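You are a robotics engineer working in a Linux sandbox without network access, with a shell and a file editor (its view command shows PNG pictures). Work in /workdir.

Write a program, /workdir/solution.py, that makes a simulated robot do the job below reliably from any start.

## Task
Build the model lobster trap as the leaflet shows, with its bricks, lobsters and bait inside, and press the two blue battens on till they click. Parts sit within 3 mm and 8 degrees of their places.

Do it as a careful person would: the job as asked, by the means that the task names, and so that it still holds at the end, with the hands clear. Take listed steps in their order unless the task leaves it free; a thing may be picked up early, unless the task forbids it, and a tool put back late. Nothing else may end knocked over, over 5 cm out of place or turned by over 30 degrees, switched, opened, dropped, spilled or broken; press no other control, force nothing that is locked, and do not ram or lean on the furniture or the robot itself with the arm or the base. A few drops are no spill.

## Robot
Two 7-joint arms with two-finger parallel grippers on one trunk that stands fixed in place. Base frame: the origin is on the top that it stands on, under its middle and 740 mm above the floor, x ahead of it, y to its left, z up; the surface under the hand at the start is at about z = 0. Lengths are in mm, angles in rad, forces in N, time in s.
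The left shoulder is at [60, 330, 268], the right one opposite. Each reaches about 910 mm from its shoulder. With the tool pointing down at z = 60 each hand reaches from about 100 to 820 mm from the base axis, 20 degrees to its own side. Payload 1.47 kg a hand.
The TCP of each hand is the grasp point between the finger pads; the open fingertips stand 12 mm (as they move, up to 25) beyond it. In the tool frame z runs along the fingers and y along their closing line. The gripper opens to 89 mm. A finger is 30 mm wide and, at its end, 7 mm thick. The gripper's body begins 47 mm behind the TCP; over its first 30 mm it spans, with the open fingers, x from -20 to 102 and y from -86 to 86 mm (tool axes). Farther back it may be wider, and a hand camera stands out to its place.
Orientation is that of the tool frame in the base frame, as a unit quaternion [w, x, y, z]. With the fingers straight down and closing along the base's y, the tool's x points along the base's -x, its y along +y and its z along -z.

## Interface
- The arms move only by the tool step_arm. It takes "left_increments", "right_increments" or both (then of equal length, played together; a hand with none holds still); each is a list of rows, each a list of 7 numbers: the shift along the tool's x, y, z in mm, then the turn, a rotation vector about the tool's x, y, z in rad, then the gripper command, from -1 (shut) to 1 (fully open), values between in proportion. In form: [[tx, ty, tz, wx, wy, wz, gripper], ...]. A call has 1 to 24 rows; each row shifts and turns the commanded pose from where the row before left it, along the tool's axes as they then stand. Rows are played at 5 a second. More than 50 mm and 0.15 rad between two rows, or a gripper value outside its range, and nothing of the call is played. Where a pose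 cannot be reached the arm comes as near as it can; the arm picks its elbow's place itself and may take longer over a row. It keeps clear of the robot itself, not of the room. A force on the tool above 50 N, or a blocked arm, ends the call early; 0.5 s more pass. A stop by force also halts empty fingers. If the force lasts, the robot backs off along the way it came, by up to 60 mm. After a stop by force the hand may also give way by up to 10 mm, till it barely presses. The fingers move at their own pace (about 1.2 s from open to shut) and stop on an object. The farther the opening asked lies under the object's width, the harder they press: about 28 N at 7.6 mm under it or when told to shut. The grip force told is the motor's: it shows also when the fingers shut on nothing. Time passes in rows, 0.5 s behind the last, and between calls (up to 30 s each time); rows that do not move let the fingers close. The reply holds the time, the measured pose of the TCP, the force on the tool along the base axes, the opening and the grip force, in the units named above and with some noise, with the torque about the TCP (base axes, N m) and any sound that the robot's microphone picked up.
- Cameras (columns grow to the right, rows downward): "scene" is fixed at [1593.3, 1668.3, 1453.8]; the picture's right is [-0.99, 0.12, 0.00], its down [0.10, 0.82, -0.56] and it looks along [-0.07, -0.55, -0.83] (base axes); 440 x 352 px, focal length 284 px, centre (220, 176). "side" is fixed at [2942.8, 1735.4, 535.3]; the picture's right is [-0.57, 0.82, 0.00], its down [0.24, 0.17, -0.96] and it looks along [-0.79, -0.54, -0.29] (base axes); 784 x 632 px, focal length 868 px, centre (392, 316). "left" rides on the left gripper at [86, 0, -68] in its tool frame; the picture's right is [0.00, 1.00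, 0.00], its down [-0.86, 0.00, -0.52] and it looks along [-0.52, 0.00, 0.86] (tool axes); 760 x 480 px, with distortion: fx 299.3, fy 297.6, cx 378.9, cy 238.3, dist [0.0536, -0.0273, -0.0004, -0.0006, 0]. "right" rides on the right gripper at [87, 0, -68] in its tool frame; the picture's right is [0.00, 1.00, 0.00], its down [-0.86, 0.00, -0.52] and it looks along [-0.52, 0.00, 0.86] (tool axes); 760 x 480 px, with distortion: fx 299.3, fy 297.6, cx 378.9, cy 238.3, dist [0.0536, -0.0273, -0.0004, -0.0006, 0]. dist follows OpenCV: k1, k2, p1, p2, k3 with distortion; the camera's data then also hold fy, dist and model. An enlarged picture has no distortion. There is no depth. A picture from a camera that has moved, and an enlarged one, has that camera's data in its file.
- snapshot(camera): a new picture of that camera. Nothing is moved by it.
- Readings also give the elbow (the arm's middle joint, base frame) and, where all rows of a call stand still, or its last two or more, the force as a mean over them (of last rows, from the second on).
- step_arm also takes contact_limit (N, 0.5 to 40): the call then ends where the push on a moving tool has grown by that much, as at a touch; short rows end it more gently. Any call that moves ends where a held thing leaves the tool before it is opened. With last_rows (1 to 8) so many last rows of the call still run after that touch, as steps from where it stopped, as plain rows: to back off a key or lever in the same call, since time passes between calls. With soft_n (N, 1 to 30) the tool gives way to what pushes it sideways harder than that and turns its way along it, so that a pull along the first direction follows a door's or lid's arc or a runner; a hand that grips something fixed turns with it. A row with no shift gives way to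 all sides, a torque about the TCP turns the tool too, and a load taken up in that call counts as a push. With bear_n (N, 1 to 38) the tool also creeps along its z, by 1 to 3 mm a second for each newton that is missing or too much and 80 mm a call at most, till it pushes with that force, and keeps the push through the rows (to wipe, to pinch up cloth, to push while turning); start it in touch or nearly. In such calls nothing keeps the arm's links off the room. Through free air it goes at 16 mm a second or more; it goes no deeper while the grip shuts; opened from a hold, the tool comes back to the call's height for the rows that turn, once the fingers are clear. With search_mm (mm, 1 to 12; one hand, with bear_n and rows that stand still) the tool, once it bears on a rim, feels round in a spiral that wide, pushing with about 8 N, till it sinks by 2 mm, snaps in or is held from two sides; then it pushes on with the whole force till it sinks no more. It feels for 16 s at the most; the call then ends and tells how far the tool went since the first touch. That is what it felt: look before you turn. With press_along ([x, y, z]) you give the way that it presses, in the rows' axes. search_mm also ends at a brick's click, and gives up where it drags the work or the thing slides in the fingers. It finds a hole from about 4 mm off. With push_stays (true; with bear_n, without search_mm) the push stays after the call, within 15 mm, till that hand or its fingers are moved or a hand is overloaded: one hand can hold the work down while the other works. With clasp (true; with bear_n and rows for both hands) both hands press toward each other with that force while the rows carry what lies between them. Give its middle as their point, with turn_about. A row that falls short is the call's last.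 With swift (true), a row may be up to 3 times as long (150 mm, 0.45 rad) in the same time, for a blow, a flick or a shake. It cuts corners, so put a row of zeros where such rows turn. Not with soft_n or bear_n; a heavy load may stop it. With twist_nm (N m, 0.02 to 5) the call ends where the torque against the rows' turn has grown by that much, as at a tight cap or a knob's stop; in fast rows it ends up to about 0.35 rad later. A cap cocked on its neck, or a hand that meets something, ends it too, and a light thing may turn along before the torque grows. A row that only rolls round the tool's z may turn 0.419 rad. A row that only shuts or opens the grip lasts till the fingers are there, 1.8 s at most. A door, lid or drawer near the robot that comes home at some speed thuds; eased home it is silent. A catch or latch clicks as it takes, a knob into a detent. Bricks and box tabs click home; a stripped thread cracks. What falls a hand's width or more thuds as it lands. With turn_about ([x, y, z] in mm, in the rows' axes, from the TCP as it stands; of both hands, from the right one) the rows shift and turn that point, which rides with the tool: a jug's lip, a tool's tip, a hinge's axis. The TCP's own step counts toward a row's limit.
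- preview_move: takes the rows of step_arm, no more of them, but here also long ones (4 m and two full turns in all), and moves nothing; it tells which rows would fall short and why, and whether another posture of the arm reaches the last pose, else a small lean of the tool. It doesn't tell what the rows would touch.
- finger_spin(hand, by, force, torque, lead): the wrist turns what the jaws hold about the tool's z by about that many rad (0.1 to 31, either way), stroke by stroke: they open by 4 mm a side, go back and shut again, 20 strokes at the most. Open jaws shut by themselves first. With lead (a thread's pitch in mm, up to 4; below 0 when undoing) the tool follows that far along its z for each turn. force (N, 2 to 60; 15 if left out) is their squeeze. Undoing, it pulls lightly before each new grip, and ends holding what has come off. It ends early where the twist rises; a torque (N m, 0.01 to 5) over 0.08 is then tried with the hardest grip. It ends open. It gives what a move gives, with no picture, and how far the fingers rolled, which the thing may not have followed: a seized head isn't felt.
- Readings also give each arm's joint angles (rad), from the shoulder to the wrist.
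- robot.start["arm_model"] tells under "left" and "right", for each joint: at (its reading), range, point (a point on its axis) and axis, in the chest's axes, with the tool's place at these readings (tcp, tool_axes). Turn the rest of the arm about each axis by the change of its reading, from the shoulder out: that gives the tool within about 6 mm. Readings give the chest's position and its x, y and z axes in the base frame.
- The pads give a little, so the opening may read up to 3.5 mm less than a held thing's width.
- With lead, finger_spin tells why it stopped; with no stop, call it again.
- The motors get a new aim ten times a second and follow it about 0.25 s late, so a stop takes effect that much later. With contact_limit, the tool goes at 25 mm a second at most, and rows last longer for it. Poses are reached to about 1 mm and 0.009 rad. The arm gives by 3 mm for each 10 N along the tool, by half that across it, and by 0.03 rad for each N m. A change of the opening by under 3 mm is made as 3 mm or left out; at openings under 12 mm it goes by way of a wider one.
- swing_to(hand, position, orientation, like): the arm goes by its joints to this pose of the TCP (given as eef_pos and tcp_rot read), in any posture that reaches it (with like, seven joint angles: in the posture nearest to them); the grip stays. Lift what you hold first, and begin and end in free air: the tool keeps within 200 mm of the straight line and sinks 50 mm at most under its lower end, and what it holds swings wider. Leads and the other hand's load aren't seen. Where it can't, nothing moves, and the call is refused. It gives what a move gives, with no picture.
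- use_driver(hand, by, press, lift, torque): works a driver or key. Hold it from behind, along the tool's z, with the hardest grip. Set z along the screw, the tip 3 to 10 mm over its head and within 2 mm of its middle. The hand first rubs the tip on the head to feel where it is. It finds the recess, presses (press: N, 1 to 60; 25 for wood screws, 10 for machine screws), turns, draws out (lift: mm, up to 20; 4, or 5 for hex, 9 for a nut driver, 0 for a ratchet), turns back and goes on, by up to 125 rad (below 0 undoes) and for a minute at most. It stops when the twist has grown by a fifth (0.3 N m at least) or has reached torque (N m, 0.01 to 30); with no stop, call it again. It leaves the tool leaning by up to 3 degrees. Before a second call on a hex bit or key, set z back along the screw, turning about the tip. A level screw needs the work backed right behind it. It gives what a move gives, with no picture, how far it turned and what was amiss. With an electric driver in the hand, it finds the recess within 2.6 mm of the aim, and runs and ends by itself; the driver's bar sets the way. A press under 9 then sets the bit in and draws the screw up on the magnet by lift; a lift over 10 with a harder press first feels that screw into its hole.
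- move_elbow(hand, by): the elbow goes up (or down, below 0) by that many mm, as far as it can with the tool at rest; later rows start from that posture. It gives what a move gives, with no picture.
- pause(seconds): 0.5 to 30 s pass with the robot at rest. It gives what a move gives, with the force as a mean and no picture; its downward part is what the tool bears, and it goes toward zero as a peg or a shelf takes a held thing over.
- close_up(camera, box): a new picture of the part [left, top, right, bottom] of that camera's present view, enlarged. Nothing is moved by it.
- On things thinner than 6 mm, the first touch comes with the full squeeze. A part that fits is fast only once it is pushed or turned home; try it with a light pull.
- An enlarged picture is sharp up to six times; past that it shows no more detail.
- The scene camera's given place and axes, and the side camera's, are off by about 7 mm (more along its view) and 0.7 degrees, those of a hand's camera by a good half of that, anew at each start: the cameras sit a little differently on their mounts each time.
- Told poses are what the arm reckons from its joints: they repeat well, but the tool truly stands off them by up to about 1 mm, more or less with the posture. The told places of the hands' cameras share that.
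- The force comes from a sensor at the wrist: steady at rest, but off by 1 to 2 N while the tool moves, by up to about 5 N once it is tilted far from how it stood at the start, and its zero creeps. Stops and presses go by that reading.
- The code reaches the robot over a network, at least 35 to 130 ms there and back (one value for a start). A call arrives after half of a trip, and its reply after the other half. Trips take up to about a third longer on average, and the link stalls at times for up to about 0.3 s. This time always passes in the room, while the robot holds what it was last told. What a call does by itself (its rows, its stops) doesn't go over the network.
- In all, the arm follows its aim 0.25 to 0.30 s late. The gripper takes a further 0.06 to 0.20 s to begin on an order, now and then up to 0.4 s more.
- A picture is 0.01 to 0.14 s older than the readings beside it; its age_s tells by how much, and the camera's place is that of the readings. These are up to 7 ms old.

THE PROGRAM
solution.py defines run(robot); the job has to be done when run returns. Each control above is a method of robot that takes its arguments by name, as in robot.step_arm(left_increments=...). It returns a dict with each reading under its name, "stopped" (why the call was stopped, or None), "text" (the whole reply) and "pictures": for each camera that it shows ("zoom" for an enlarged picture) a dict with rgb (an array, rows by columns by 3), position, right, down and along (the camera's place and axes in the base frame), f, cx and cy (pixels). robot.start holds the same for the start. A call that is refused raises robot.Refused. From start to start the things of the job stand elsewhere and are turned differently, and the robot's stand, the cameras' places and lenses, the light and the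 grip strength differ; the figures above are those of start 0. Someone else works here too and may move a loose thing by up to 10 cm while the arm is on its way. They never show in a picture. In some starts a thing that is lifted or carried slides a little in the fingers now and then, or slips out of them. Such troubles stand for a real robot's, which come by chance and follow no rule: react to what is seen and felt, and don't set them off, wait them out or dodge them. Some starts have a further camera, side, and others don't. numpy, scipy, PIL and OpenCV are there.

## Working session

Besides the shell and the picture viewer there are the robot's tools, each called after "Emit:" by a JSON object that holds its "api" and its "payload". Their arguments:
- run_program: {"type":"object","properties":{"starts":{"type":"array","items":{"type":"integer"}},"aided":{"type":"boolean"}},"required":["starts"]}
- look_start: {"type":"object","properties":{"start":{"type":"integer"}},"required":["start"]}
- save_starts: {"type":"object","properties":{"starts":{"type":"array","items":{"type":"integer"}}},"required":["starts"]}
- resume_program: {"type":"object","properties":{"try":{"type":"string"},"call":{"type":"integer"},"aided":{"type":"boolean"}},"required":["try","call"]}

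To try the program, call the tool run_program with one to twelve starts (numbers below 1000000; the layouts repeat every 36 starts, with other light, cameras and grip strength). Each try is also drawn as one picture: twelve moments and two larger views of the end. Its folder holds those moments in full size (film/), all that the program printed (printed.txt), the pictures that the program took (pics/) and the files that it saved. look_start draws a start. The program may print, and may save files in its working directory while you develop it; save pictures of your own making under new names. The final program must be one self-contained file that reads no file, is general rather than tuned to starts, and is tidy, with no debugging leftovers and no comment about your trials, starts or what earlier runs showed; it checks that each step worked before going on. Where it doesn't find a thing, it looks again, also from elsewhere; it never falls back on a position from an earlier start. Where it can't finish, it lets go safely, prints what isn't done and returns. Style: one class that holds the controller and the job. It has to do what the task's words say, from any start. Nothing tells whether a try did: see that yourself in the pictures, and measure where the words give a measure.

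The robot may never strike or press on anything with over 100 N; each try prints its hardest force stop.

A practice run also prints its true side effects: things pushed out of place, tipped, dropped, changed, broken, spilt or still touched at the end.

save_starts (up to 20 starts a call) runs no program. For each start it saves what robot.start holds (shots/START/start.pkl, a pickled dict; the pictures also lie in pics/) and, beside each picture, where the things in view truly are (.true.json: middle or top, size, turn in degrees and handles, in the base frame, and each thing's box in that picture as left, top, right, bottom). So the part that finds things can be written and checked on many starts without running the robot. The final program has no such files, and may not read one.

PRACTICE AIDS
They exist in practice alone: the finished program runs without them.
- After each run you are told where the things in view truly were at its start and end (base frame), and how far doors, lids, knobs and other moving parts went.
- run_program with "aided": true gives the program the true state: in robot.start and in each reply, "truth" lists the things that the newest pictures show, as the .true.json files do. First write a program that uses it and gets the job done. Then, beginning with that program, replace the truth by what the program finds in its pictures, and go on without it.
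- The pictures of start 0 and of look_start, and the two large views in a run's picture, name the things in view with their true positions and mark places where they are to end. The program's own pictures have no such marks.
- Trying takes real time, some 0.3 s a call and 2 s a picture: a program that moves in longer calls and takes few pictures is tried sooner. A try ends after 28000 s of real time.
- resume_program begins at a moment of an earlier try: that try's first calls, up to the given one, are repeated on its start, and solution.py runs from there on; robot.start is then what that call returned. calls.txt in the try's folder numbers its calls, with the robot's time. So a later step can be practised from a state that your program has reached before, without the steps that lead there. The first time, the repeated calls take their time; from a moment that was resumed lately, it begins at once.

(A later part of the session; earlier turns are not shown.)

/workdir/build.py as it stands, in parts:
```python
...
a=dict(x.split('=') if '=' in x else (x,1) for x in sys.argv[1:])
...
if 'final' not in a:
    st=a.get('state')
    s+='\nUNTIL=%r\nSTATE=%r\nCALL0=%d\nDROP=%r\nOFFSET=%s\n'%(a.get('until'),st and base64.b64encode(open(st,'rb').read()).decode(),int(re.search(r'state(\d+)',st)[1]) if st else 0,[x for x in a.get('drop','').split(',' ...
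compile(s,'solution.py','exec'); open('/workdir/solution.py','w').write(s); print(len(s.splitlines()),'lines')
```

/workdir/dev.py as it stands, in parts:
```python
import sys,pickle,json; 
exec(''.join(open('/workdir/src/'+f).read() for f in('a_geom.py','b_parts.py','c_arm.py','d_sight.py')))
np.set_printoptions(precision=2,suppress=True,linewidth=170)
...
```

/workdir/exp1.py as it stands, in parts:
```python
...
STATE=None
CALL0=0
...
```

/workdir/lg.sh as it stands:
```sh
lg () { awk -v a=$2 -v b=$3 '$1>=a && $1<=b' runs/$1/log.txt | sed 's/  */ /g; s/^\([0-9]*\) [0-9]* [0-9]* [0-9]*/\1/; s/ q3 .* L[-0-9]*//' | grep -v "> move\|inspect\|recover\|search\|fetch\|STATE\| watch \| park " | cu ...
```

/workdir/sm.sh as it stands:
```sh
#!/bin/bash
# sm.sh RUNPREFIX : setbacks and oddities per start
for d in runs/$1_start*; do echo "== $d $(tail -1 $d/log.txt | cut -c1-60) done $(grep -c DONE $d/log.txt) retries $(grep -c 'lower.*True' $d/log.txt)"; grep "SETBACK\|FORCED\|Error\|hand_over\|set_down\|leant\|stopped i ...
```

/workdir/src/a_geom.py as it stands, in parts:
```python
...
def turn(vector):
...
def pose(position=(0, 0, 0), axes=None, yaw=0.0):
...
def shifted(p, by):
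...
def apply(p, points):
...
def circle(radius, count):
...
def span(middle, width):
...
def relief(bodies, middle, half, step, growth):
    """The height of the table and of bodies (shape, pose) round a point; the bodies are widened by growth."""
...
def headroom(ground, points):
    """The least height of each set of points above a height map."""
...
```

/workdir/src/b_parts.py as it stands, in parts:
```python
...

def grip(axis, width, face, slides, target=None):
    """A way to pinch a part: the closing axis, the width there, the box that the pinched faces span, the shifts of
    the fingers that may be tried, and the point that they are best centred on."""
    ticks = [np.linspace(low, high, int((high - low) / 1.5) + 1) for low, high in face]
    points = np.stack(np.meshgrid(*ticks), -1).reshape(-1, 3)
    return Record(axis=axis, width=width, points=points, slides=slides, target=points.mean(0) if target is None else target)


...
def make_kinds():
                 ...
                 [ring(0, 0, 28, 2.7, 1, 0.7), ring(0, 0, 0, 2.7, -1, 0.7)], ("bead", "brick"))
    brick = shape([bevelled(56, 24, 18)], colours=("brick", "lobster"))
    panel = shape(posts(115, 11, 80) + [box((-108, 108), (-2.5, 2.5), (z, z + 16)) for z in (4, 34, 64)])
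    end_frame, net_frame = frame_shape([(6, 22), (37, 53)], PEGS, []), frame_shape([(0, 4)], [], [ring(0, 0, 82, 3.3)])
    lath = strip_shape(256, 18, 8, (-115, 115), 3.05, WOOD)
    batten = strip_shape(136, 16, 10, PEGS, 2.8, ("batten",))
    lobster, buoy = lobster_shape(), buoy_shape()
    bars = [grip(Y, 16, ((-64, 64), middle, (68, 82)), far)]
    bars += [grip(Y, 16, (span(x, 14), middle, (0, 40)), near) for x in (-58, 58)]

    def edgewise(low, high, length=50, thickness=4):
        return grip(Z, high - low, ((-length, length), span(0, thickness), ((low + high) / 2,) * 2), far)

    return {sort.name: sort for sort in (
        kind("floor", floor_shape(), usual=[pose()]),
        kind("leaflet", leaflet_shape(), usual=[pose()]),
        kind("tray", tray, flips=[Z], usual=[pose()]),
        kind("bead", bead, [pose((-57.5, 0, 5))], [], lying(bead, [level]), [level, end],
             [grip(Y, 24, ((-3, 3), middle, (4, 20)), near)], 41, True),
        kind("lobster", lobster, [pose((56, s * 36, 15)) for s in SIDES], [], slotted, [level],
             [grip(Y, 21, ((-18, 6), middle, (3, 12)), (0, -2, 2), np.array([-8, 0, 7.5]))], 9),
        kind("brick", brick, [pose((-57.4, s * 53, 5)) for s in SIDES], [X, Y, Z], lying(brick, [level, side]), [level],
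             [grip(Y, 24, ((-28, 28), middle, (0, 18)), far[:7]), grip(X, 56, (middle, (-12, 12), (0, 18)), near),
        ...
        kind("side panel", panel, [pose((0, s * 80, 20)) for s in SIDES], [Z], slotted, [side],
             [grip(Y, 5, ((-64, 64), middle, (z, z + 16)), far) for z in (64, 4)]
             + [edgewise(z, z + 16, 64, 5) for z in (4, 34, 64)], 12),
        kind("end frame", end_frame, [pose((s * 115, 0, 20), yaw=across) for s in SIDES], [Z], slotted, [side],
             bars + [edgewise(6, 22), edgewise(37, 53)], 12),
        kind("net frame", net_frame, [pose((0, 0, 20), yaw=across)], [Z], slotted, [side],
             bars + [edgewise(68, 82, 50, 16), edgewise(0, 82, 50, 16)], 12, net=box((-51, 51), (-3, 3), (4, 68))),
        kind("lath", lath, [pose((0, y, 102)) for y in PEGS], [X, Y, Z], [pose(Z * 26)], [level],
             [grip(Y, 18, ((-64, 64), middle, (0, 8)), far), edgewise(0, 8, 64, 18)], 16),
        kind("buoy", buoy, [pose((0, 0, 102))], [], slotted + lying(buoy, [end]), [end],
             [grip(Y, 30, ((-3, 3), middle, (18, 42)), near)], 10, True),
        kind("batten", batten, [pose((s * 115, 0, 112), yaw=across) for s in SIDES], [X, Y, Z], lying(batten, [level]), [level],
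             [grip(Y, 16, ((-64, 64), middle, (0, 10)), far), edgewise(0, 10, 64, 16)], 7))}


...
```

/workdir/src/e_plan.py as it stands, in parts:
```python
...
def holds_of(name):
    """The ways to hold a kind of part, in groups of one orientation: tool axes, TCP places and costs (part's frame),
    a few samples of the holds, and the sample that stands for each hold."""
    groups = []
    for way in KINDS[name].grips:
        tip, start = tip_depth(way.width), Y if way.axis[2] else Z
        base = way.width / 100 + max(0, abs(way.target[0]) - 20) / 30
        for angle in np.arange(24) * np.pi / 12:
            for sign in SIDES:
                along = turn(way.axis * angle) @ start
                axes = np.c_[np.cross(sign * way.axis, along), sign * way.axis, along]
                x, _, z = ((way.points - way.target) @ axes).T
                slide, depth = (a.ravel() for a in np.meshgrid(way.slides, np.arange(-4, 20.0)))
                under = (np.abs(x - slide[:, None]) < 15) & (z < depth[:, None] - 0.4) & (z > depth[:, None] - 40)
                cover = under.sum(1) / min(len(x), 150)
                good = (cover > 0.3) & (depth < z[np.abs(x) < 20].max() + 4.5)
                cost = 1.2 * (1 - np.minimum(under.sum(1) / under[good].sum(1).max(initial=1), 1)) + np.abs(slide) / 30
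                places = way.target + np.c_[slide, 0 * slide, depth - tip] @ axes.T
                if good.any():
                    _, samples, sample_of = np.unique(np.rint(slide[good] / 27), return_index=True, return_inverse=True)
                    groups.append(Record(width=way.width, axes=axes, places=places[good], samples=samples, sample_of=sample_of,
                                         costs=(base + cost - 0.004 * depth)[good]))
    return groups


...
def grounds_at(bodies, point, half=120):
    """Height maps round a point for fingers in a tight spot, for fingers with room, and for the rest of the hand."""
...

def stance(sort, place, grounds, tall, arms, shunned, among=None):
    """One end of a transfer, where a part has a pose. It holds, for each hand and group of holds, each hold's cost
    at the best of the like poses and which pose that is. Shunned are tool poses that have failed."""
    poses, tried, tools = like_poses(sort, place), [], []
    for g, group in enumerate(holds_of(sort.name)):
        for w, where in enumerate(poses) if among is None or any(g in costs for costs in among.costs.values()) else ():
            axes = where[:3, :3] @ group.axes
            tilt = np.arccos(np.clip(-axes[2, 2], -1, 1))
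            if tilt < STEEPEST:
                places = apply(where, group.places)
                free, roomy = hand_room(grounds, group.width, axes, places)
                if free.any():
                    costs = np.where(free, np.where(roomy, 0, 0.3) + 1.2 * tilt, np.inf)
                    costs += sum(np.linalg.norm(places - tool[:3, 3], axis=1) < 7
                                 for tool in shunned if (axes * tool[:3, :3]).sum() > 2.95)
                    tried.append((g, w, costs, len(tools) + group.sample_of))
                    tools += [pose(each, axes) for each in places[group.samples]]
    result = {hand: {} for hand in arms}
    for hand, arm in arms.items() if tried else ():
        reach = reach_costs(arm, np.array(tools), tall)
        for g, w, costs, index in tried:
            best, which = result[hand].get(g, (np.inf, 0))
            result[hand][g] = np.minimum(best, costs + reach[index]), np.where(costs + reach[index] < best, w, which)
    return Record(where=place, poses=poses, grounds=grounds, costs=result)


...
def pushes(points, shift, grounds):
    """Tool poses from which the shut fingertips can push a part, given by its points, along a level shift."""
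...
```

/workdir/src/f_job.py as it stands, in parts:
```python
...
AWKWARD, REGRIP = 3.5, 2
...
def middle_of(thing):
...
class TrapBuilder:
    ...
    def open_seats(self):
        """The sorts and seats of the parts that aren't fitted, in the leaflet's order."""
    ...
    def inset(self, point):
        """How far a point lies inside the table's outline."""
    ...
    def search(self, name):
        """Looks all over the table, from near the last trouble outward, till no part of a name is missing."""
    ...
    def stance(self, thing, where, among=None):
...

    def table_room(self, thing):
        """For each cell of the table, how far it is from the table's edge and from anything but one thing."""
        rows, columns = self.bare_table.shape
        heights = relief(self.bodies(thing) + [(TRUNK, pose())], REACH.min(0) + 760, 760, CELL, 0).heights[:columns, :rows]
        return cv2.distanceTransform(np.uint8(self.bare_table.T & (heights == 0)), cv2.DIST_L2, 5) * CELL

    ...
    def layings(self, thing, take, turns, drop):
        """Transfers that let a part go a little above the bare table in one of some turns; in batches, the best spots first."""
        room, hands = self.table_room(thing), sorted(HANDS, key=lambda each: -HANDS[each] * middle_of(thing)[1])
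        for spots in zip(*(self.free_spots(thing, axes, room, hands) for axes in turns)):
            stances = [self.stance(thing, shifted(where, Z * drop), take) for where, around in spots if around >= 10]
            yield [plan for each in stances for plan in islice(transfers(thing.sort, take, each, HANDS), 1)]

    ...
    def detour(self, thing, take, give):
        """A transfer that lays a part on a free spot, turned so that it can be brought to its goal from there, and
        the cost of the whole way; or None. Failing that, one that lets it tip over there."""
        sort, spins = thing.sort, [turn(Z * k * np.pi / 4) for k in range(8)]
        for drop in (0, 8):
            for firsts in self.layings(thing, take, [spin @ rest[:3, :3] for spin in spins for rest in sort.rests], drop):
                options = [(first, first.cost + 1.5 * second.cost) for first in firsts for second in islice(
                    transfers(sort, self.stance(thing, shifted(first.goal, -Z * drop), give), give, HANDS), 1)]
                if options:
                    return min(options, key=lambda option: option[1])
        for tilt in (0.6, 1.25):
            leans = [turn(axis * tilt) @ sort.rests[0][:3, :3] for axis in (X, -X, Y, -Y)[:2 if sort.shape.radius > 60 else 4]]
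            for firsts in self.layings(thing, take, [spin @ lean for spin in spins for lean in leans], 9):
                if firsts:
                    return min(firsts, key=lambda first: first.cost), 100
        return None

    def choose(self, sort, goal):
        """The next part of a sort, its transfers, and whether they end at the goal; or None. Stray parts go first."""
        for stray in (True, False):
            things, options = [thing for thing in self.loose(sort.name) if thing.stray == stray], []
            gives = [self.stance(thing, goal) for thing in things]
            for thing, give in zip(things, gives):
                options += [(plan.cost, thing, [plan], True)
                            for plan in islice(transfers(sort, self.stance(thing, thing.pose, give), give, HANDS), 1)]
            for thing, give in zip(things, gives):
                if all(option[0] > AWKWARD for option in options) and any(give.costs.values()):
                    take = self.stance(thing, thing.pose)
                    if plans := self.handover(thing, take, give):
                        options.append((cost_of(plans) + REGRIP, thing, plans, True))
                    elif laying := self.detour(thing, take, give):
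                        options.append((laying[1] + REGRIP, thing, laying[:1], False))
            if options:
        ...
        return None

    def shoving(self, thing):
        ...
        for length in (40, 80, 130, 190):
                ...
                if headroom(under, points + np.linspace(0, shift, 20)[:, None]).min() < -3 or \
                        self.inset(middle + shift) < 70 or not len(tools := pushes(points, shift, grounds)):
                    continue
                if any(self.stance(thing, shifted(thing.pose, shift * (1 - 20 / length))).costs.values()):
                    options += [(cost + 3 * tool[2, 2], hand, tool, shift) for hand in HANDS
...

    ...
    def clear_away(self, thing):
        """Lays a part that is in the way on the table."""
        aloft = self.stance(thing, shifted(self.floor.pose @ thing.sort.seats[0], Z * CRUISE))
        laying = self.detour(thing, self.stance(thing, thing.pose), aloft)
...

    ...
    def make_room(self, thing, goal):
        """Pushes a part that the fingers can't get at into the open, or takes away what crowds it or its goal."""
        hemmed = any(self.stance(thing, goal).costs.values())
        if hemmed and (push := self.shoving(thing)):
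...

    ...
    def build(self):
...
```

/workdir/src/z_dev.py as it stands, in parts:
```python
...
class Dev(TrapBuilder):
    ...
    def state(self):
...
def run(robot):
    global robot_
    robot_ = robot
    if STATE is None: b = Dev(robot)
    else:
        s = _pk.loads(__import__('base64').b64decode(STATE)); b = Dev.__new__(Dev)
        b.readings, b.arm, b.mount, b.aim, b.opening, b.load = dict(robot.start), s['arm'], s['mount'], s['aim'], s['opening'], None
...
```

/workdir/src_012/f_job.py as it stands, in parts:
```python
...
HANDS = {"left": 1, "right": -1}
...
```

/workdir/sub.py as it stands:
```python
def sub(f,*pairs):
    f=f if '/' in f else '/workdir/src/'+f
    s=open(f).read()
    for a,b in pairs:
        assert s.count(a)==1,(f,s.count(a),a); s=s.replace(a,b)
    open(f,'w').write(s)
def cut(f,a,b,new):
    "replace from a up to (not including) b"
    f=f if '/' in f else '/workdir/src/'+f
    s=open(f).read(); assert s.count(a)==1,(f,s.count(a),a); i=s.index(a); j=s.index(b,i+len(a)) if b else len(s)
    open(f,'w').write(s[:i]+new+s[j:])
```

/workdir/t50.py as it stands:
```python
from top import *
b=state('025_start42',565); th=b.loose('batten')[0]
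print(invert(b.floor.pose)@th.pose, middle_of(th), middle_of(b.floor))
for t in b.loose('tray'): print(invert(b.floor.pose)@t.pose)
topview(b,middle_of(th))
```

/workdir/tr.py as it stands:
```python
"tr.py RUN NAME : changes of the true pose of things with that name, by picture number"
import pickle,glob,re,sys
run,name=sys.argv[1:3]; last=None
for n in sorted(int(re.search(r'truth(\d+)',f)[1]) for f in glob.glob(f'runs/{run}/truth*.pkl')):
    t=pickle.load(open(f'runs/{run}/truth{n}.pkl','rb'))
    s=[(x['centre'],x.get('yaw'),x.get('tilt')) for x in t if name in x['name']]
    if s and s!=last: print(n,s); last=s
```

View /workdir/v/a.png

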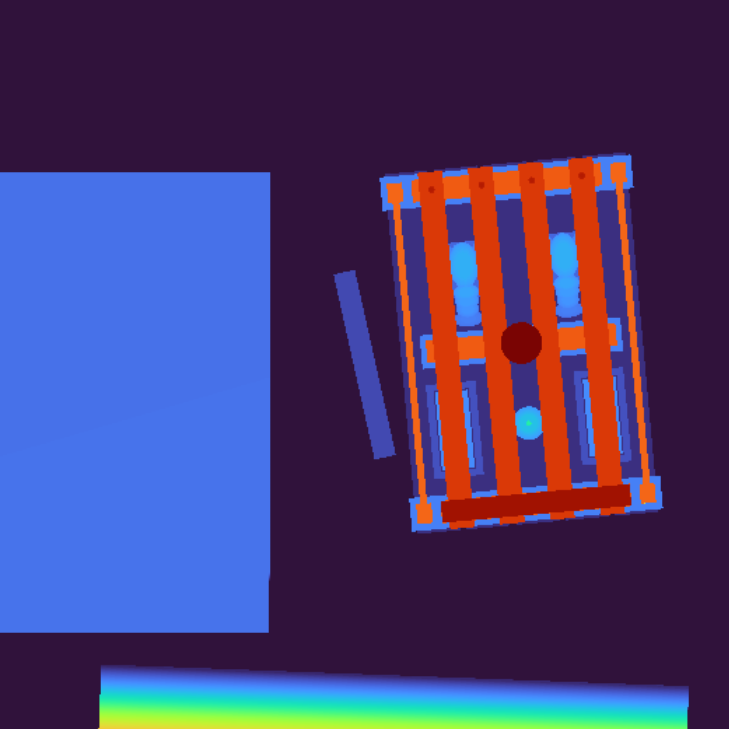

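```bash
cd /workdir && cat >> t50.py <<'E'
self,thing=b,th
middle, bodies, points = middle_of(thing), self.bodies(thing), apply(thing.pose, thing.sort.skin)
grounds, under = grounds_at(bodies, middle, 220), relief(bodies, middle, 330, 2, -2)
x, y = np.linalg.svd((points - middle)[:, :2], full_matrices=False)[2][0]
print('hemmed',any(b.stance(th,b.floor.pose@b.open_seats()[0][1]).costs.values()))
for length in (40, 80, 130, 190):
    for shift in circle(length, 16) @ turn(Z * np.arctan2(y, x)).T:
        h=headroom(under, points + np.linspace(0, shift, 20)[:, None]).min()
        if h>-3: print((shift@b.floor.pose[:3,:3]).round(), round(h,1), round(self.inset(middle + shift)), len(pushes(points, shift, grounds)), any(self.stance(thing, shifted(thing.pose, shift * (1 - 20 / length))).costs.values()))
E
python t50.py | tail -n +13; sed -n 1,75p src/c_arm.py
```

```text
hemmed True
[40.  5.  0.] 0.1 155 0 False
[35. 20.  0.] 0.1 161 0 False
[24. 32.  0.] 0.1 173 0 False
[10. 39.  0.] 0.1 187 0 False
[-5. 40.  0.] 0.1 203 0 False
[-20.  35.   0.] 0.1 217 0 False
[-32.  24.   0.] 0.1 228 0 False
[-39.  10.   0.] 0.1 234 0 False
[-40.  -5.   0.] 0.1 233 2 False
[ 39. -10.   0.] 0.1 155 2 False
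[79. 10.  0.] 0.1 116 0 False
[69. 40.  0.] 0.1 129 0 False
[-63.  49.   0.] 0.1 262 0 True
[-77.  21.   0.] 0.1 273 0 False
[-79. -10.   0.] 0.1 272 2 False
[129.  17.   0.] 0.1 67 0 False
[-125.   34.    0.] 0.1 322 0 False
[-129.  -17.    0.] 0.1 321 2 False
[188.  24.   0.] 0.1 9 0 True


# ---------------------------------------------------------------- the gripper (tool axes) and the arm

OPEN = 88.8
CAMERA = pose((86.5, 0, -68), turn(Y * -0.544) @ turn(Z * np.pi / 2))


def tip_depth(gap):
    """How far the fingertips stand beyond the TCP."""
    return np.sqrt(55 ** 2 - (gap / 2 - 9) ** 2) - 30


@lru_cache(maxsize=64)
def finger_solids(gap, opened):
    """The two fingers, with the room they sweep between two openings."""
    inner, outer, low, high = gap / 2, opened / 2, tip_depth(gap), tip_depth(opened)
    solids = []
    for side in (-1, 1):
        outline = [(x, side * y, z) for y in (inner, outer + 7.5)
                   for x, z in ((-16, high - 45), (16, high - 45), (-16, low - 2.5), (16, low - 2.5), (-13.5, low),
                                (13.5, low))]
        solids += [solid(outline), box((-9, 9), (side * (inner + 7), side * (outer + 14.5)), (high - 45, low - 7.5))]
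    return solids


@lru_cache(maxsize=64)
def body_solids(gap):
    half, tip = gap / 2, tip_depth(gap)
    knuckle = min(half + 47, 86)
    solids = [solid([(a * x, b * y, z) for a in (-1, 1) for b in (-1, 1) for x, y, z in ((23, 50, -44), (39, 47, -150))]),
              box((-56, -28), (-20, 20), (-120, -78)), lathe(0, 0, [(42, -185), (42, -150)], 10)]
    for side in (-1, 1):
        solids.append(solid([(x, side * y, z) for x in (-7, 7) for y, z in (
            (half + 14, tip - 38), (knuckle, tip - 64), (knuckle, tip - 82), (45, -90), (half + 8, tip - 50))]))
        solids.append(solid([(x, side * y, z) for x in (-15, 15) for y, z in (
            (half + 2, tip - 44), (half + 19, tip - 39), (half + 22, tip - 52), (32, -58), (9, -50))]))
    return solids


CAMERA_SOLIDS = [solid(apply(CAMERA, box((-14, 14), (-13, 13), (-26, 0)).corners) - X * 7),
                 solid([(x, y, z + dz) for x, z in ((78, -88), (33, -120)) for y in (-6, 6) for dz in (-6, 6)])]
CAMERA_SHAPE = shape(CAMERA_SOLIDS)


@lru_cache(maxsize=64)
def hand_shape(gap):
    return shape(finger_solids(gap, gap) + body_solids(gap))


@lru_cache(maxsize=64)
def hand_points(gap, opened):
    """Points on the fingers, and points on the rest of the hand."""
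    return surface(finger_solids(gap, opened), 3.0), surface(body_solids(opened) + CAMERA_SOLIDS, 9.0)


def arm_of(model, chest):
    """An arm's joints in the base frame, at the readings of its model."""
    return Record(at=np.array(model["at"]), range=np.array(model["range"]), points=apply(chest, model["point"]),
                  axes=unit(np.array(model["axis"]) @ chest[:3, :3].T),
                  tool=chest @ pose(model["tcp"], upright(np.transpose(model["tool_axes"]))))


def arm_state(arm, joints):
    """Tool poses, points on the joints and their axes, for rows of joint angles."""
    moved = np.tile(np.eye(4), (len(joints), 1, 1))
    steps = Rotation.from_rotvec(((joints - arm.at)[..., None] * arm.axes).reshape(-1, 3)).as_matrix()
    steps = steps.reshape(-1, 7, 3, 3)
    points, axes = np.zeros((2, len(joints), 7, 3))
    for k in range(7):
        points[:, k] = moved[:, :3, :3] @ arm.points[k] + moved[:, :3, 3]
        axes[:, k] = moved[:, :3, :3] @ arm.axes[k]
        moved[:, :3, :3] = moved[:, :3, :3] @ steps[:, k]
        moved[:, :3, 3] = points[:, k] - moved[:, :3, :3] @ arm.points[k]
    return moved @ arm.tool, points, axes
```

```bash
cd /workdir && python - <<'E'
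from sub import *
sub('b_parts.py',
('''def grip(axis, width, face, slides, target=None):
    """A way to pinch a part: the closing axis, the width there, the box that the pinched faces span, the shifts of
    the fingers that may be tried, and the point that they are best centred on."""''',
'''def grip(axis, width, face, slides, target=None, firm=True):
    """A way to pinch a part: the closing axis, the width there, the box that the pinched faces span, the shifts of
    the fingers that may be tried, the point that they are best centred on, and whether the part can be fitted so."""'''),
("""    return Record(axis=axis, width=width, points=points, slides=slides, target=points.mean(0) if target is None else target)
""","""    target = points.mean(0) if target is None else target
    return Record(axis=axis, width=width, points=points, slides=slides, target=target, firm=firm)
"""),
("bars += [grip(Y, 16, (span(x, 14), middle, (0, 40)), near) for x in (-58, 58)]","bars += [grip(Y, 16, (span(x, 14), middle, (0, 40)), near, firm=False) for x in (-58, 58)]"),
("""
    return {sort.name: sort for sort in (""","""
    def by_the_end(length, width, height):
        return grip(Y, width, ((length / 2 - 26, length / 2), middle, (0, height)), near + (-20,), firm=False)

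    return {sort.name: sort for sort in ("""),
("far), edgewise(0, 8, 64, 18)], 16)","far), edgewise(0, 8, 64, 18), by_the_end(256, 18, 8)], 16)"),
("far), edgewise(0, 10, 64, 16)], 7)","far), edgewise(0, 10, 64, 16), by_the_end(136, 16, 10)], 7)"))
sub('e_plan.py',
("""                    groups.append(Record(width=way.width, axes=axes, places=places[good], samples=samples, sample_of=sample_of,
                                         costs=(base + cost - 0.004 * depth)[good]))""",
"""                    groups.append(Record(width=way.width, firm=way.firm, axes=axes, places=places[good], samples=samples,
                                         sample_of=sample_of, costs=(base + cost - 0.004 * depth)[good]))"""),
('''def stance(sort, place, grounds, tall, arms, shunned, among=None):
    """One end of a transfer, where a part has a pose. It holds, for each hand and group of holds, each hold's cost
    at the best of the like poses and which pose that is. Shunned are tool poses that have failed."""''',
'''def stance(sort, place, grounds, tall, arms, shunned, among=None):
    """One end of a transfer, where a part has a pose: the groups of holds (among some) that are free there and, for
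    each hand and group, each hold's cost at the best of the like poses and which pose that is. Shunned are tool poses
    that have failed."""'''),
("if among is None or any(g in costs for costs in among.costs.values()) else ():","if among is None or g in among else ():"),
("    return Record(where=place, poses=poses, grounds=grounds, costs=result)",
"""    groups = {g for costs in result.values() for g in costs if np.isfinite(costs[g][0]).any()}
    return Record(where=place, poses=poses, grounds=grounds, groups=groups, costs=result)"""))
sub('f_job.py',
("""    def table_room(self, thing):""","""    def seat_stance(self, thing, goal):
        return self.stance(thing, goal, {g for g, group in enumerate(holds_of(thing.sort.name)) if group.firm})

    def table_room(self, thing):"""),
("shifted(where, Z * drop), take) for where","shifted(where, Z * drop), take.groups) for where"),
("-Z * drop), give), give, HANDS)","-Z * drop), give.groups), give, HANDS)"),
("gives = [self.stance(thing, goal) for thing in things]","gives = [self.seat_stance(thing, goal) for thing in things]"),
("self.stance(thing, thing.pose, give), give","self.stance(thing, thing.pose, give.groups), give"),
("""                if all(option[0] > AWKWARD for option in options) and any(give.costs.values()):
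                    take = self.stance(thing, thing.pose)
                    if plans""","""                if all(option[0] > AWKWARD for option in options) and give.groups \\
                        and (take := self.stance(thing, thing.pose)).groups:
                    if plans"""),
("for length in (40, 80, 130, 190):","for length in range(40, 200, 30):"),
("circle(length, 16) @","circle(length, 48) @"),
("self.inset(middle + shift) < 70","self.inset(middle + shift) < 55"),
("if any(self.stance(thing, shifted(thing.pose, shift * (1 - 20 / length))).costs.values()):","if self.stance(thing, shifted(thing.pose, shift * (1 - 15 / length))).groups:"),
("aloft = self.stance(thing, shifted","aloft = self.seat_stance(thing, shifted"),
("hemmed = any(self.stance(thing, goal).costs.values())","hemmed = bool(self.seat_stance(thing, goal).groups)"))
E
python t_fetch.py 025_start42 534 565
```

```text
534 | batten | 1.8s | pick batten@[-94. 375.  24.] left c0.31 w16 tilt0 close0 out
565 | batten | 8.2s | shove left [ 75. 116.  27.] z[-0.02 -0.52 -0.85] by [-99.  13.   0.]
```

```bash
cd /workdir && python - <<'E'
from sub import *
sub('./build.py',("""    st=a.get('state')
""","""    st={int(re.search(r'state(\\d+)',f)[1]):base64.b64encode(open(f,'rb').read()).decode() for f in a['state'].split(',')} if 'state' in a else None
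"""),("st and base64.b64encode(open(st,'rb').read()).decode(),int(re.search(r'state(\\d+)',st)[1]) if st else 0,","st,0,"))
sub('z_dev.py',("    global robot_\n","    global robot_, CALL0\n"),
("s = _pk.loads(__import__('base64').b64decode(STATE)); b = Dev.__new__(Dev)","CALL0, s = min([(k, _pk.loads(__import__('base64').b64decode(v))) for k, v in STATE.items()], key=lambda e: sum(np.abs(np.subtract(e[1]['readings'][h + '_eef_pos'], robot.start[h + '_eef_pos'])).sum() for h in HANDS)); b = Dev.__new__(Dev)"))
E
. ./lg.sh; ./sm.sh 025 110 9 | grep -A9 "start41\|start45"; ls runs/025_start41 | grep state | tr '\n' ' '; ls runs/025_start45 | grep state | tr '\n' ' '
```

```text
== runs/025_start41 928 1608 145 5589  END rss 538 done 15 retries 0
260 532 76 1183 FORCED DROP
262 537 76 1195 > step l 1 [525.5 26.6 241.4] e [ 0.5 -0.1 -0.4] F [ 0.2 -0.1 -1.1] g 24.4 q3 -0.06 q7 0.51 L8
263 539 76 1199 SETBACK the net frame slipped out of the fingers
392 769 100 1678 set_down [402.5 535. 15. ]
435 865 105 1849 FORCED DROP
437 870 105 1859 > step l 1 [453.5 298. 236. ] e [-0.3 -0.1 -0.2] F [-0.2 0. -2. ] g 24.4 q3 0.28 q7 0.00 L83 
438 871 105 1860 SETBACK the batten slipped out of the fingers
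457 928 122 1953 hand_over 
538 1046 125 2603 SETBACK the batten doesn't click
--
== runs/025_start45 818 1391 137 4733  END rss 537 done 15 retries 2
266 521 74 1137 FORCED DROP
268 524 74 1146 > step l 1 [505.4 65.5 240.3] e [-0.1 0.5 0.7] F [-0.4 -0.9 0.4] g 24.4 q3 0.30 q7 0.56 L67 he
269 526 74 1152 SETBACK the net frame slipped out of the fingers
392 737 99 1610 FORCED DROP
395 744 99 1634 SETBACK the batten slipped out of the fingers
406 781 110 1691 SETBACK there is no free way for the arm
417 804 113 1724 SETBACK there is no free way for the arm
493 908 118 2241 SETBACK the batten doesn't click
571 1030 124 2869 SETBACK the batten doesn't click
state114.pkl state137.pkl state160.pkl state185.pkl state206.pkl state229.pkl state251.pkl state273.pkl state294.pkl state316.pkl state338.pkl state362.pkl state384.pkl state425.pkl state446.pkl state46.pkl state547.pkl state595.pkl state644.pkl state692.pkl state70.pkl state740.pkl state789.pkl state836.pkl state884.pkl state94.pkl state118.pkl state143.pkl state164.pkl state190.pkl state211.pkl state235.pkl state257.pkl state278.pkl state300.pkl state320.pkl state342.pkl state362.pkl state383.pkl state403.pkl state414.pkl state425.pkl state46.pkl state503.pkl state581.pkl state630.pkl state678.pkl state70.pkl state726.pkl state774.pkl state90.pkl 
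```

```bash
cd /workdir && python build.py state=runs/025_start42/state565.pkl,runs/025_start41/state547.pkl,runs/025_start38/state461.pkl,runs/025_start40/state310.pkl; ls -la solution.py
```

```text
2507 lines
-rw-r--r-- 1 agent agent 331303 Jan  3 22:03 solution.py
```

Emit:
{"api": "resume_program", "payload": {"try": "025_start41", "call": 547, "aided": true}}

```text
start 41: the program ran to its end; ended at 2039 s after 518 calls; force stops 0; side effects: none; picture: runs/029_start41/film.png
truly, at the start (base frame, mm): trap floor middle [525.0, 27.0, 23.0], turned 87.0 degrees; side panel middle [436.0, -267.0, 52.0], turned 88.0 degrees; side panel middle [386.0, -266.0, 52.0], turned 88.0 degrees; top lath middle [632.0, -273.0, 30.0], turned 88.0 degrees; top lath middle [586.0, -272.0, 30.0], turned 88.0 degrees; top lath middle [540.0, -270.0, 30.0], turned 88.0 degrees; top lath middle [494.0, -269.0, 30.0], turned 88.0 degrees; end frame middle [435.0, 215.0, 61.0], turned 90.0 degrees; end frame middle [435.0, 305.0, 61.0], turned 90.0 degrees; net frame middle [435.0, 260.0, 53.0], turned 90.0 degrees; ballast brick middle [560.0, 220.0, 27.0], turned 90.0 degrees; toy lobster middle [635.0, 240.0, 21.0], turned 90.0 degrees; ballast brick middle [582.0, 309.0, 27.0], turned -96.0 degrees; toy lobster middle [635.0, 350.0, 21.0], turned 90.0 degrees; bait bead middle [552.0, 407.0, 32.0], turned -155.0 degrees; model buoy middle [599.0, 507.0, 15.0], turned -28.0 degrees
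truly, at the end (base frame, mm): trap floor middle [525.0, 29.0, 23.0], turned 87.0 degrees; side panel middle [604.0, 25.0, 55.0], turned 87.0 degrees; side panel middle [445.0, 33.0, 55.0], turned 87.0 degrees; top lath middle [471.0, 32.0, 107.0], turned -93.0 degrees; top lath middle [551.0, 26.0, 107.0], turned -97.0 degrees; top lath middle [584.0, 25.0, 107.0], turned 84.0 degrees; top lath middle [498.0, 29.0, 107.0], turned -89.0 degrees; end frame middle [530.0, 144.0, 64.0], turned 87.0 degrees; end frame middle [519.0, -86.0, 64.0], turned -93.0 degrees; net frame middle [525.0, 29.0, 56.0], turned 87.0 degrees; ballast brick middle [469.0, -26.0, 15.0], turned 87.0 degrees; toy lobster middle [492.0, 87.0, 19.0], turned 87.0 degrees; ballast brick middle [576.0, -31.0, 15.0], turned -93.0 degrees; toy lobster middle [564.0, 83.0, 19.0], turned 86.0 degrees; bait bead middle [521.0, -28.0, 20.0], turned -150.0 degrees; model buoy middle [547.0, -20.0, 23.0], turned -3.0 degrees
```

Emit:
{"api": "resume_program", "payload": {"try": "025_start42", "call": 565, "aided": true}}

```text
start 42: the program ran to its end; ended at 4013 s after 1011 calls; force stops 0; side effects: none; picture: runs/030_start42/film.png
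truly, at the start (base frame, mm): trap floor middle [563.0, 51.0, 23.0], turned 5.0 degrees; side panel middle [450.0, -249.0, 52.0], turned 88.0 degrees; side panel middle [400.0, -247.0, 52.0], turned 88.0 degrees; top lath middle [646.0, -255.0, 30.0], turned 88.0 degrees; top lath middle [600.0, -254.0, 30.0], turned 88.0 degrees; top lath middle [554.0, -252.0, 30.0], turned 88.0 degrees; top lath middle [508.0, -251.0, 30.0], turned 88.0 degrees; end frame middle [435.0, 265.0, 61.0], turned 90.0 degrees; end frame middle [435.0, 355.0, 61.0], turned 90.0 degrees; net frame middle [435.0, 310.0, 53.0], turned 90.0 degrees; ballast brick middle [560.0, 270.0, 27.0], turned 90.0 degrees; toy lobster middle [635.0, 290.0, 21.0], turned 90.0 degrees; ballast brick middle [566.0, 328.0, 27.0], turned -169.0 degrees; toy lobster middle [635.0, 400.0, 21.0], turned 90.0 degrees; bait bead middle [539.0, 455.0, 32.0], turned -131.0 degrees; model buoy middle [569.0, 577.0, 15.0], turned -1.0 degrees
truly, at the end (base frame, mm): trap floor middle [563.0, 51.0, 23.0], turned 5.0 degrees; side panel middle [571.0, -28.0, 55.0], turned 5.0 degrees; side panel middle [555.0, 131.0, 55.0], turned 5.0 degrees; top lath middle [558.0, 105.0, 107.0], turned 5.0 degrees; top lath middle [561.0, 68.0, 107.0], turned -175.0 degrees; top lath middle [565.0, 34.0, 107.0], turned -175.0 degrees; top lath middle [568.0, -2.0, 107.0], turned -175.0 degrees; end frame middle [449.0, 40.0, 64.0], turned -175.0 degrees; end frame middle [678.0, 62.0, 64.0], turned -175.0 degrees; net frame middle [563.0, 51.0, 56.0], turned 5.0 degrees; ballast brick middle [502.0, 98.0, 15.0], turned 5.0 degrees; toy lobster middle [616.0, 92.0, 19.0], turned 5.0 degrees; ballast brick middle [511.0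, -7.0, 15.0], turned 5.0 degrees; toy lobster middle [623.0, 20.0, 19.0], turned 5.0 degrees; bait bead middle [506.0, 46.0, 20.0], turned -107.0 degrees; model buoy middle [252.0, 557.0, 15.0], turned 45.0 degrees
Stopped because the parts don't come to lie so that they can be fitted. Not fitted: buoy, batten.
```

```bash
cd /workdir; . ./lg.sh; lg 029_start41 547 760 150 | grep -v "> step\|^[0-9]* #" | head -120
```

```text
547 press 
561 SETBACK the batten doesn't click
563 review [519.26 -91.82 117.59]
569 locate #1 floor [0, 1, 2] 0.41/0.67[526. 26. 59.]
569 audit 
569 handover 
569 plan right 3.07 16 26 [519.71 -94.12 117.87] z [ 0. 0.09 -1. ] to [480. 0. 200.] z [ 0.34 0.62 -0.71] True
569 plan left 2.26 10 20 [519.71 -94.12 117.87] z [-0.55 -0.48 -0.68] to [480. 0. 200.] z [-0.1 -0.72 -0.68] True
569 plan right 2.65 16 26 [519.71 -94.12 117.87] z [ 0.34 0.62 -0.71] to [519.35 -88.71 117. ] z [ 0. -0. -1.] True
569 pick False
577 hand_over 
589 hand_over 
603 insert
610 lower [562.65 -90. 137.65] False
616 lower [562.46 -90.72 137.69] True
623 lower [561.63 -90.09 137.16] True
627 SETBACK the batten doesn't go into its seat
630 review [525.92 26.1 23. ]
636 audit 
636 insert
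644 lower [560.49 -91.2 136.48] False
650 lower [559.99 -91.2 136.59] False
656 lower [559.82 -91.18 136.43] False
659 SETBACK the batten doesn't go into its seat
662 review [525.69 26.14 23. ]
670 audit 
670 insert
673 swing left [491.32 69.48 352.54] 0.0
674 > swin l 0 [490.7 69.4 352.5] e [445.6 129.5 27.5] F [ 0.3 0.4 -2.1] g 88.8 
680 lower [559.85 -90.85 136.21] False
686 lower [559.8 -91.13 136.1 ] False
692 lower [559.6 -91. 136.12] False
695 SETBACK the batten doesn't go into its seat
697 set_down [ 505. -497.5 -0.28]
701 release
703 review [ 505.18 -498.36 8.63]
709 review [525.72 26.1 23. ]
717 audit 
717 plan right 0.82 16 26 [ 505.88 -498.01 6.05] z [ 0.01 0.13 -0.99] to [519.24 -88.97 117. ] z [ 0. -0. -1.] True
717 pick True
727 insert
733 lower [519.3 -88.88 139.19] False
739 lower [518.78 -88.59 139.38] True
742 release
744 confirm right [-115. 0. 112.]
746 press 
758 DONE batten
758 review [524.89 26.5 23. ]
```

View /workdir/runs/029_start41/film.png

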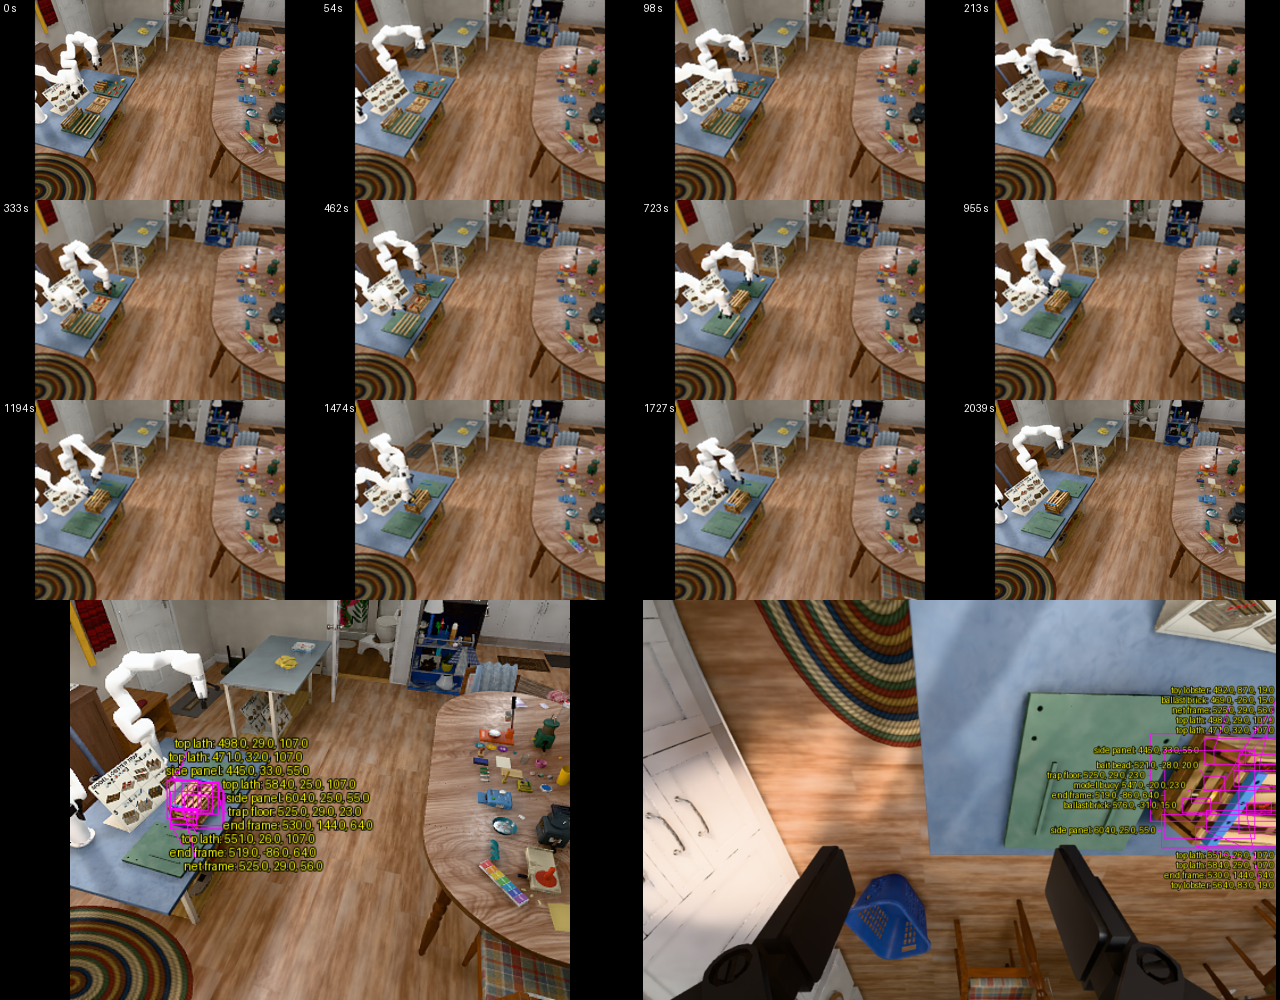

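```bash
cd /workdir && . ./lg.sh; lg 029_start41 758 1100 130 | grep -v "> step\|^[0-9]* #\|audit" | head -70; tail -1 runs/029_start41/log.txt; tail -1 runs/030_start42/log.txt; python tr.py 029_start41 buoy | head; python tr.py 029_start41 lath | head -20
```

```text
758 DONE batten
758 review [524.89 26.5 23. ]
767 plan left 0.32 16 26 [434.57 364.84 23.69] z [-0. 0. -1.] to [532.15 140.74 117. ] z [ 0. 0. -1.] True
767 pick True
776 insert
782 lower [531.73 140.93 137.47] False
788 lower [531.88 140.99 137.42] True
795 lower [531.13 141.11 137.22] True
799 SETBACK the batten doesn't go into its seat
802 review [525.36 25.94 23. ]
810 locate #165 floor [70, 71, 72] 0.39/0.71[526. 26. 59.]
810 insert
819 lower [530.76 141.15 137.4 ] False
825 lower [528.13 141.05 137.3 ] False
831 lower [526.82 141.52 136.98] False
834 SETBACK the batten doesn't go into its seat
837 review [525.78 25.97 23. ]
843 swing right [451.65 84.24 344.37] 0.0
844 > swin r 0 [399.9 -67.1 344.4] e [-247.3 -9.3 -38.3] F [0.1 0.2 0.2] g 88.4 
845 > swin r 0 [355.7 -17.6 344.6] e [ -2.5 -66.1 -0.2] F [0.1 0.2 0.5] g 88.4 
846 > swin r 0 [452.2 83.9 344. ] e [ -8.9 139.8 -1. ] F [0. 0.2 0.3] g 88.4 
848 locate #196 floor [81, 82, 83] 0.40/0.70[526. 26. 59.]
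848 insert
857 lower [524.25 141.58 136. ] False
863 lower [521.6 141.6 135.27] False
869 lower [518.67 141.78 133.42] False
872 SETBACK the batten doesn't go into its seat
874 set_down [434.34 364.66 28.91]
877 release
879 review [433.74 364.21 34.8 ]
885 review [525.62 26.15 23. ]
891 locate #230 floor [95, 96, 97] 0.46/0.77[525. 26. 59.]
891 plan left 0.32 16 26 [432.26 364.29 23.26] z [-0. -0. -1.] to [531.66 140.86 117. ] z [ 0. 0. -1.] True
891 pick True
901 insert
907 lower [531.33 141.28 136.82] False
913 lower [528.93 141.46 136.78] True
920 lower [526.67 142.8 136.49] True
924 SETBACK the batten doesn't go into its seat
928 review [525.25 26.04 23. ]
936 locate #263 floor [108, 109, 110] 0.43/0.74[525. 29. 59.]
936 insert
946 lower [522.59 144.32 134.16] False
952 lower [521.04 144.74 133.17] False
958 lower [519.77 144.89 131.96] False
961 SETBACK the batten doesn't go into its seat
965 review [524.46 28.74 23. ]
971 swing right [449.58 86.2 344.37] 0.0
972 > swin r 0 [398.9 -65.4 344. ] e [-248.3 -7.3 -38.1] F [ 0.4 -0.3 0. ] g 88.4 
973 > swin r 0 [354.3 -16.2 343.8] e [ -3. -66. -0.1] F [0. 0. 0.5] g 88.4 
974 > swin r 0 [450.1 86.5 344.3] e [ -7.8 140.4 -1.1] F [0.1 0. 0.3] g 88.4 
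976 locate #294 floor [119, 120, 121] 0.42/0.74[525. 29. 59.]
976 insert
987 lower [517.23 143.43 132.41] False
993 lower [516.02 143.41 131.29] False
999 lower [515.26 143.59 131.41] False
1002 SETBACK the batten doesn't go into its seat
1004 set_down [432.17 364.3 28.11]
1007 release
1009 review [432.64 363.89 32.06]
1011 swing left [385.61 445.36 344.37] 0.0
1012 > swin l 0 [385.5 445.1 344.5] e [-31.6 -81.3 -12.9] F [ 0.2 0. -0.5] g 88.4 
1018 review [524.57 29.09 23. ]
1024 plan left 0.32 16 26 [431.88 363.52 23.27] z [ 0. -0. -1.] to [530.14 143.41 117. ] z [ 0. 0. -1.] True
1024 pick True
1034 insert
1040 lower [529.58 144.21 138.43] False
1046 lower [526.9 144.4 137.21] True
1048 release
1050 confirm left [115. 0. 112.]
1065 2039 98 4208  END rss 278
1576 4013 530 4900  END rss 272
0 [([524.0, -14.0, 129.0], -173.0, 94)]
5 [([524.0, -15.0, 128.0], -173.0, 94)]
17 [([524.0, -16.0, 128.0], -174.0, 94)]
19 [([524.0, -19.0, 128.0], -176.0, 93)]
26 [([524.0, -18.0, 128.0], -176.0, 94)]
28 [([524.0, -18.0, 127.0], -176.0, 94)]
55 [([524.0, -12.0, 127.0], -175.0, 93)]
57 [([523.0, -20.0, 127.0], -175.0, 93)]
64 [([524.0, -20.0, 127.0], -175.0, 93)]
68 [([524.0, -20.0, 126.0], -175.0, 93)]
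0 [([473.0, 24.0, 115.0], -93.0, 4), ([545.0, 20.0, 115.0], -93.0, 4), ([581.0, 17.0, 115.0], 87.0, 4), ([508.0, 22.0, 115.0], -93.0, 4)]
5 [([473.0, 23.0, 115.0], -93.0, 4), ([545.0, 19.0, 115.0], -93.0, 4), ([580.0, 16.0, 115.0], 87.0, 4), ([508.0, 21.0, 115.0], -93.0, 4)]
15 [([473.0, 23.0, 115.0], -93.0, 4), ([545.0, 19.0, 115.0], -93.0, 4), ([580.0, 16.0, 115.0], 87.0, 4), ([508.0, 20.0, 115.0], -93.0, 4)]
17 [([472.0, 22.0, 115.0], -94.0, 4), ([545.0, 18.0, 115.0], -94.0, 4), ([580.0, 16.0, 115.0], 86.0, 4), ([507.0, 21.0, 115.0], -93.0, 4)]
19 [([472.0, 21.0, 115.0], -93.0, 4), ([545.0, 17.0, 115.0], -94.0, 4), ([580.0, 15.0, 115.0], 86.0, 4), ([507.0, 19.0, 115.0], -93.0, 4)]
26 [([472.0, 22.0, 115.0], -93.0, 4), ([545.0, 18.0, 115.0], -94.0, 4), ([580.0, 16.0, 115.0], 86.0, 4), ([507.0, 21.0, 115.0], -93.0, 4)]
30 [([473.0, 22.0, 115.0], -93.0, 4), ([546.0, 18.0, 115.0], -94.0, 4), ([580.0, 16.0, 115.0], 86.0, 4), ([507.0, 21.0, 115.0], -93.0, 4)]
37 [([473.0, 22.0, 115.0], -93.0, 4), ([546.0, 18.0, 115.0], -94.0, 4), ([580.0, 16.0, 115.0], 87.0, 4), ([507.0, 21.0, 115.0], -93.0, 4)]
39 [([473.0, 22.0, 115.0], -93.0, 4), ([546.0, 18.0, 115.0], -94.0, 4), ([580.0, 16.0, 115.0], 86.0, 4), ([507.0, 21.0, 115.0], -93.0, 4)]
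53 [([473.0, 22.0, 115.0], -93.0, 4), ([546.0, 18.0, 115.0], -94.0, 4), ([580.0, 16.0, 115.0], 87.0, 4), ([507.0, 21.0, 115.0], -93.0, 4)]
55 [([472.0, 29.0, 115.0], -94.0, 4), ([546.0, 25.0, 115.0], -94.0, 4), ([580.0, 23.0, 115.0], 86.0, 4), ([506.0, 27.0, 115.0], -93.0, 4)]
57 [([472.0, 21.0, 115.0], -94.0, 4), ([546.0, 17.0, 115.0], -94.0, 4), ([580.0, 15.0, 115.0], 86.0, 4), ([506.0, 20.0, 115.0], -93.0, 4)]
64 [([472.0, 22.0, 115.0], -94.0, 4), ([546.0, 18.0, 115.0], -94.0, 4), ([580.0, 15.0, 115.0], 86.0, 4), ([506.0, 20.0, 115.0], -93.0, 4)]
66 [([472.0, 21.0, 115.0], -94.0, 4), ([546.0, 17.0, 115.0], -94.0, 4), ([580.0, 15.0, 115.0], 86.0, 4), ([506.0, 20.0, 115.0], -93.0, 4)]
68 [([472.0, 22.0, 115.0], -93.0, 4), ([547.0, 18.0, 115.0], -95.0, 4), ([582.0, 15.0, 115.0], 85.0, 4), ([506.0, 20.0, 115.0], -93.0, 4)]
70 [([470.0, 22.0, 115.0], -92.0, 4), ([556.0, 18.0, 108.0], -99.0, 0), ([586.0, 16.0, 108.0], 84.0, 0), ([500.0, 21.0, 108.0], -90.0, 0)]
75 [([470.0, 22.0, 115.0], -92.0, 4), ([556.0, 17.0, 108.0], -99.0, 0), ([585.0, 16.0, 108.0], 84.0, 0), ([500.0, 21.0, 108.0], -90.0, 0)]
77 [([469.0, 23.0, 115.0], -92.0, 4), ([555.0, 18.0, 107.0], -99.0, 0), ([585.0, 16.0, 107.0], 84.0, 0), ([500.0, 21.0, 107.0], -90.0, 0)]
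81 [([469.0, 23.0, 115.0], -92.0, 4), ([555.0, 18.0, 107.0], -99.0, 0), ([585.0, 16.0, 107.0], 84.0, 0), ([500.0, 22.0, 107.0], -90.0, 0)]
86 [([470.0, 23.0, 115.0], -92.0, 4), ([555.0, 18.0, 107.0], -99.0, 0), ([585.0, 16.0, 107.0], 84.0, 0), ([500.0, 22.0, 107.0], -90.0, 0)]
```

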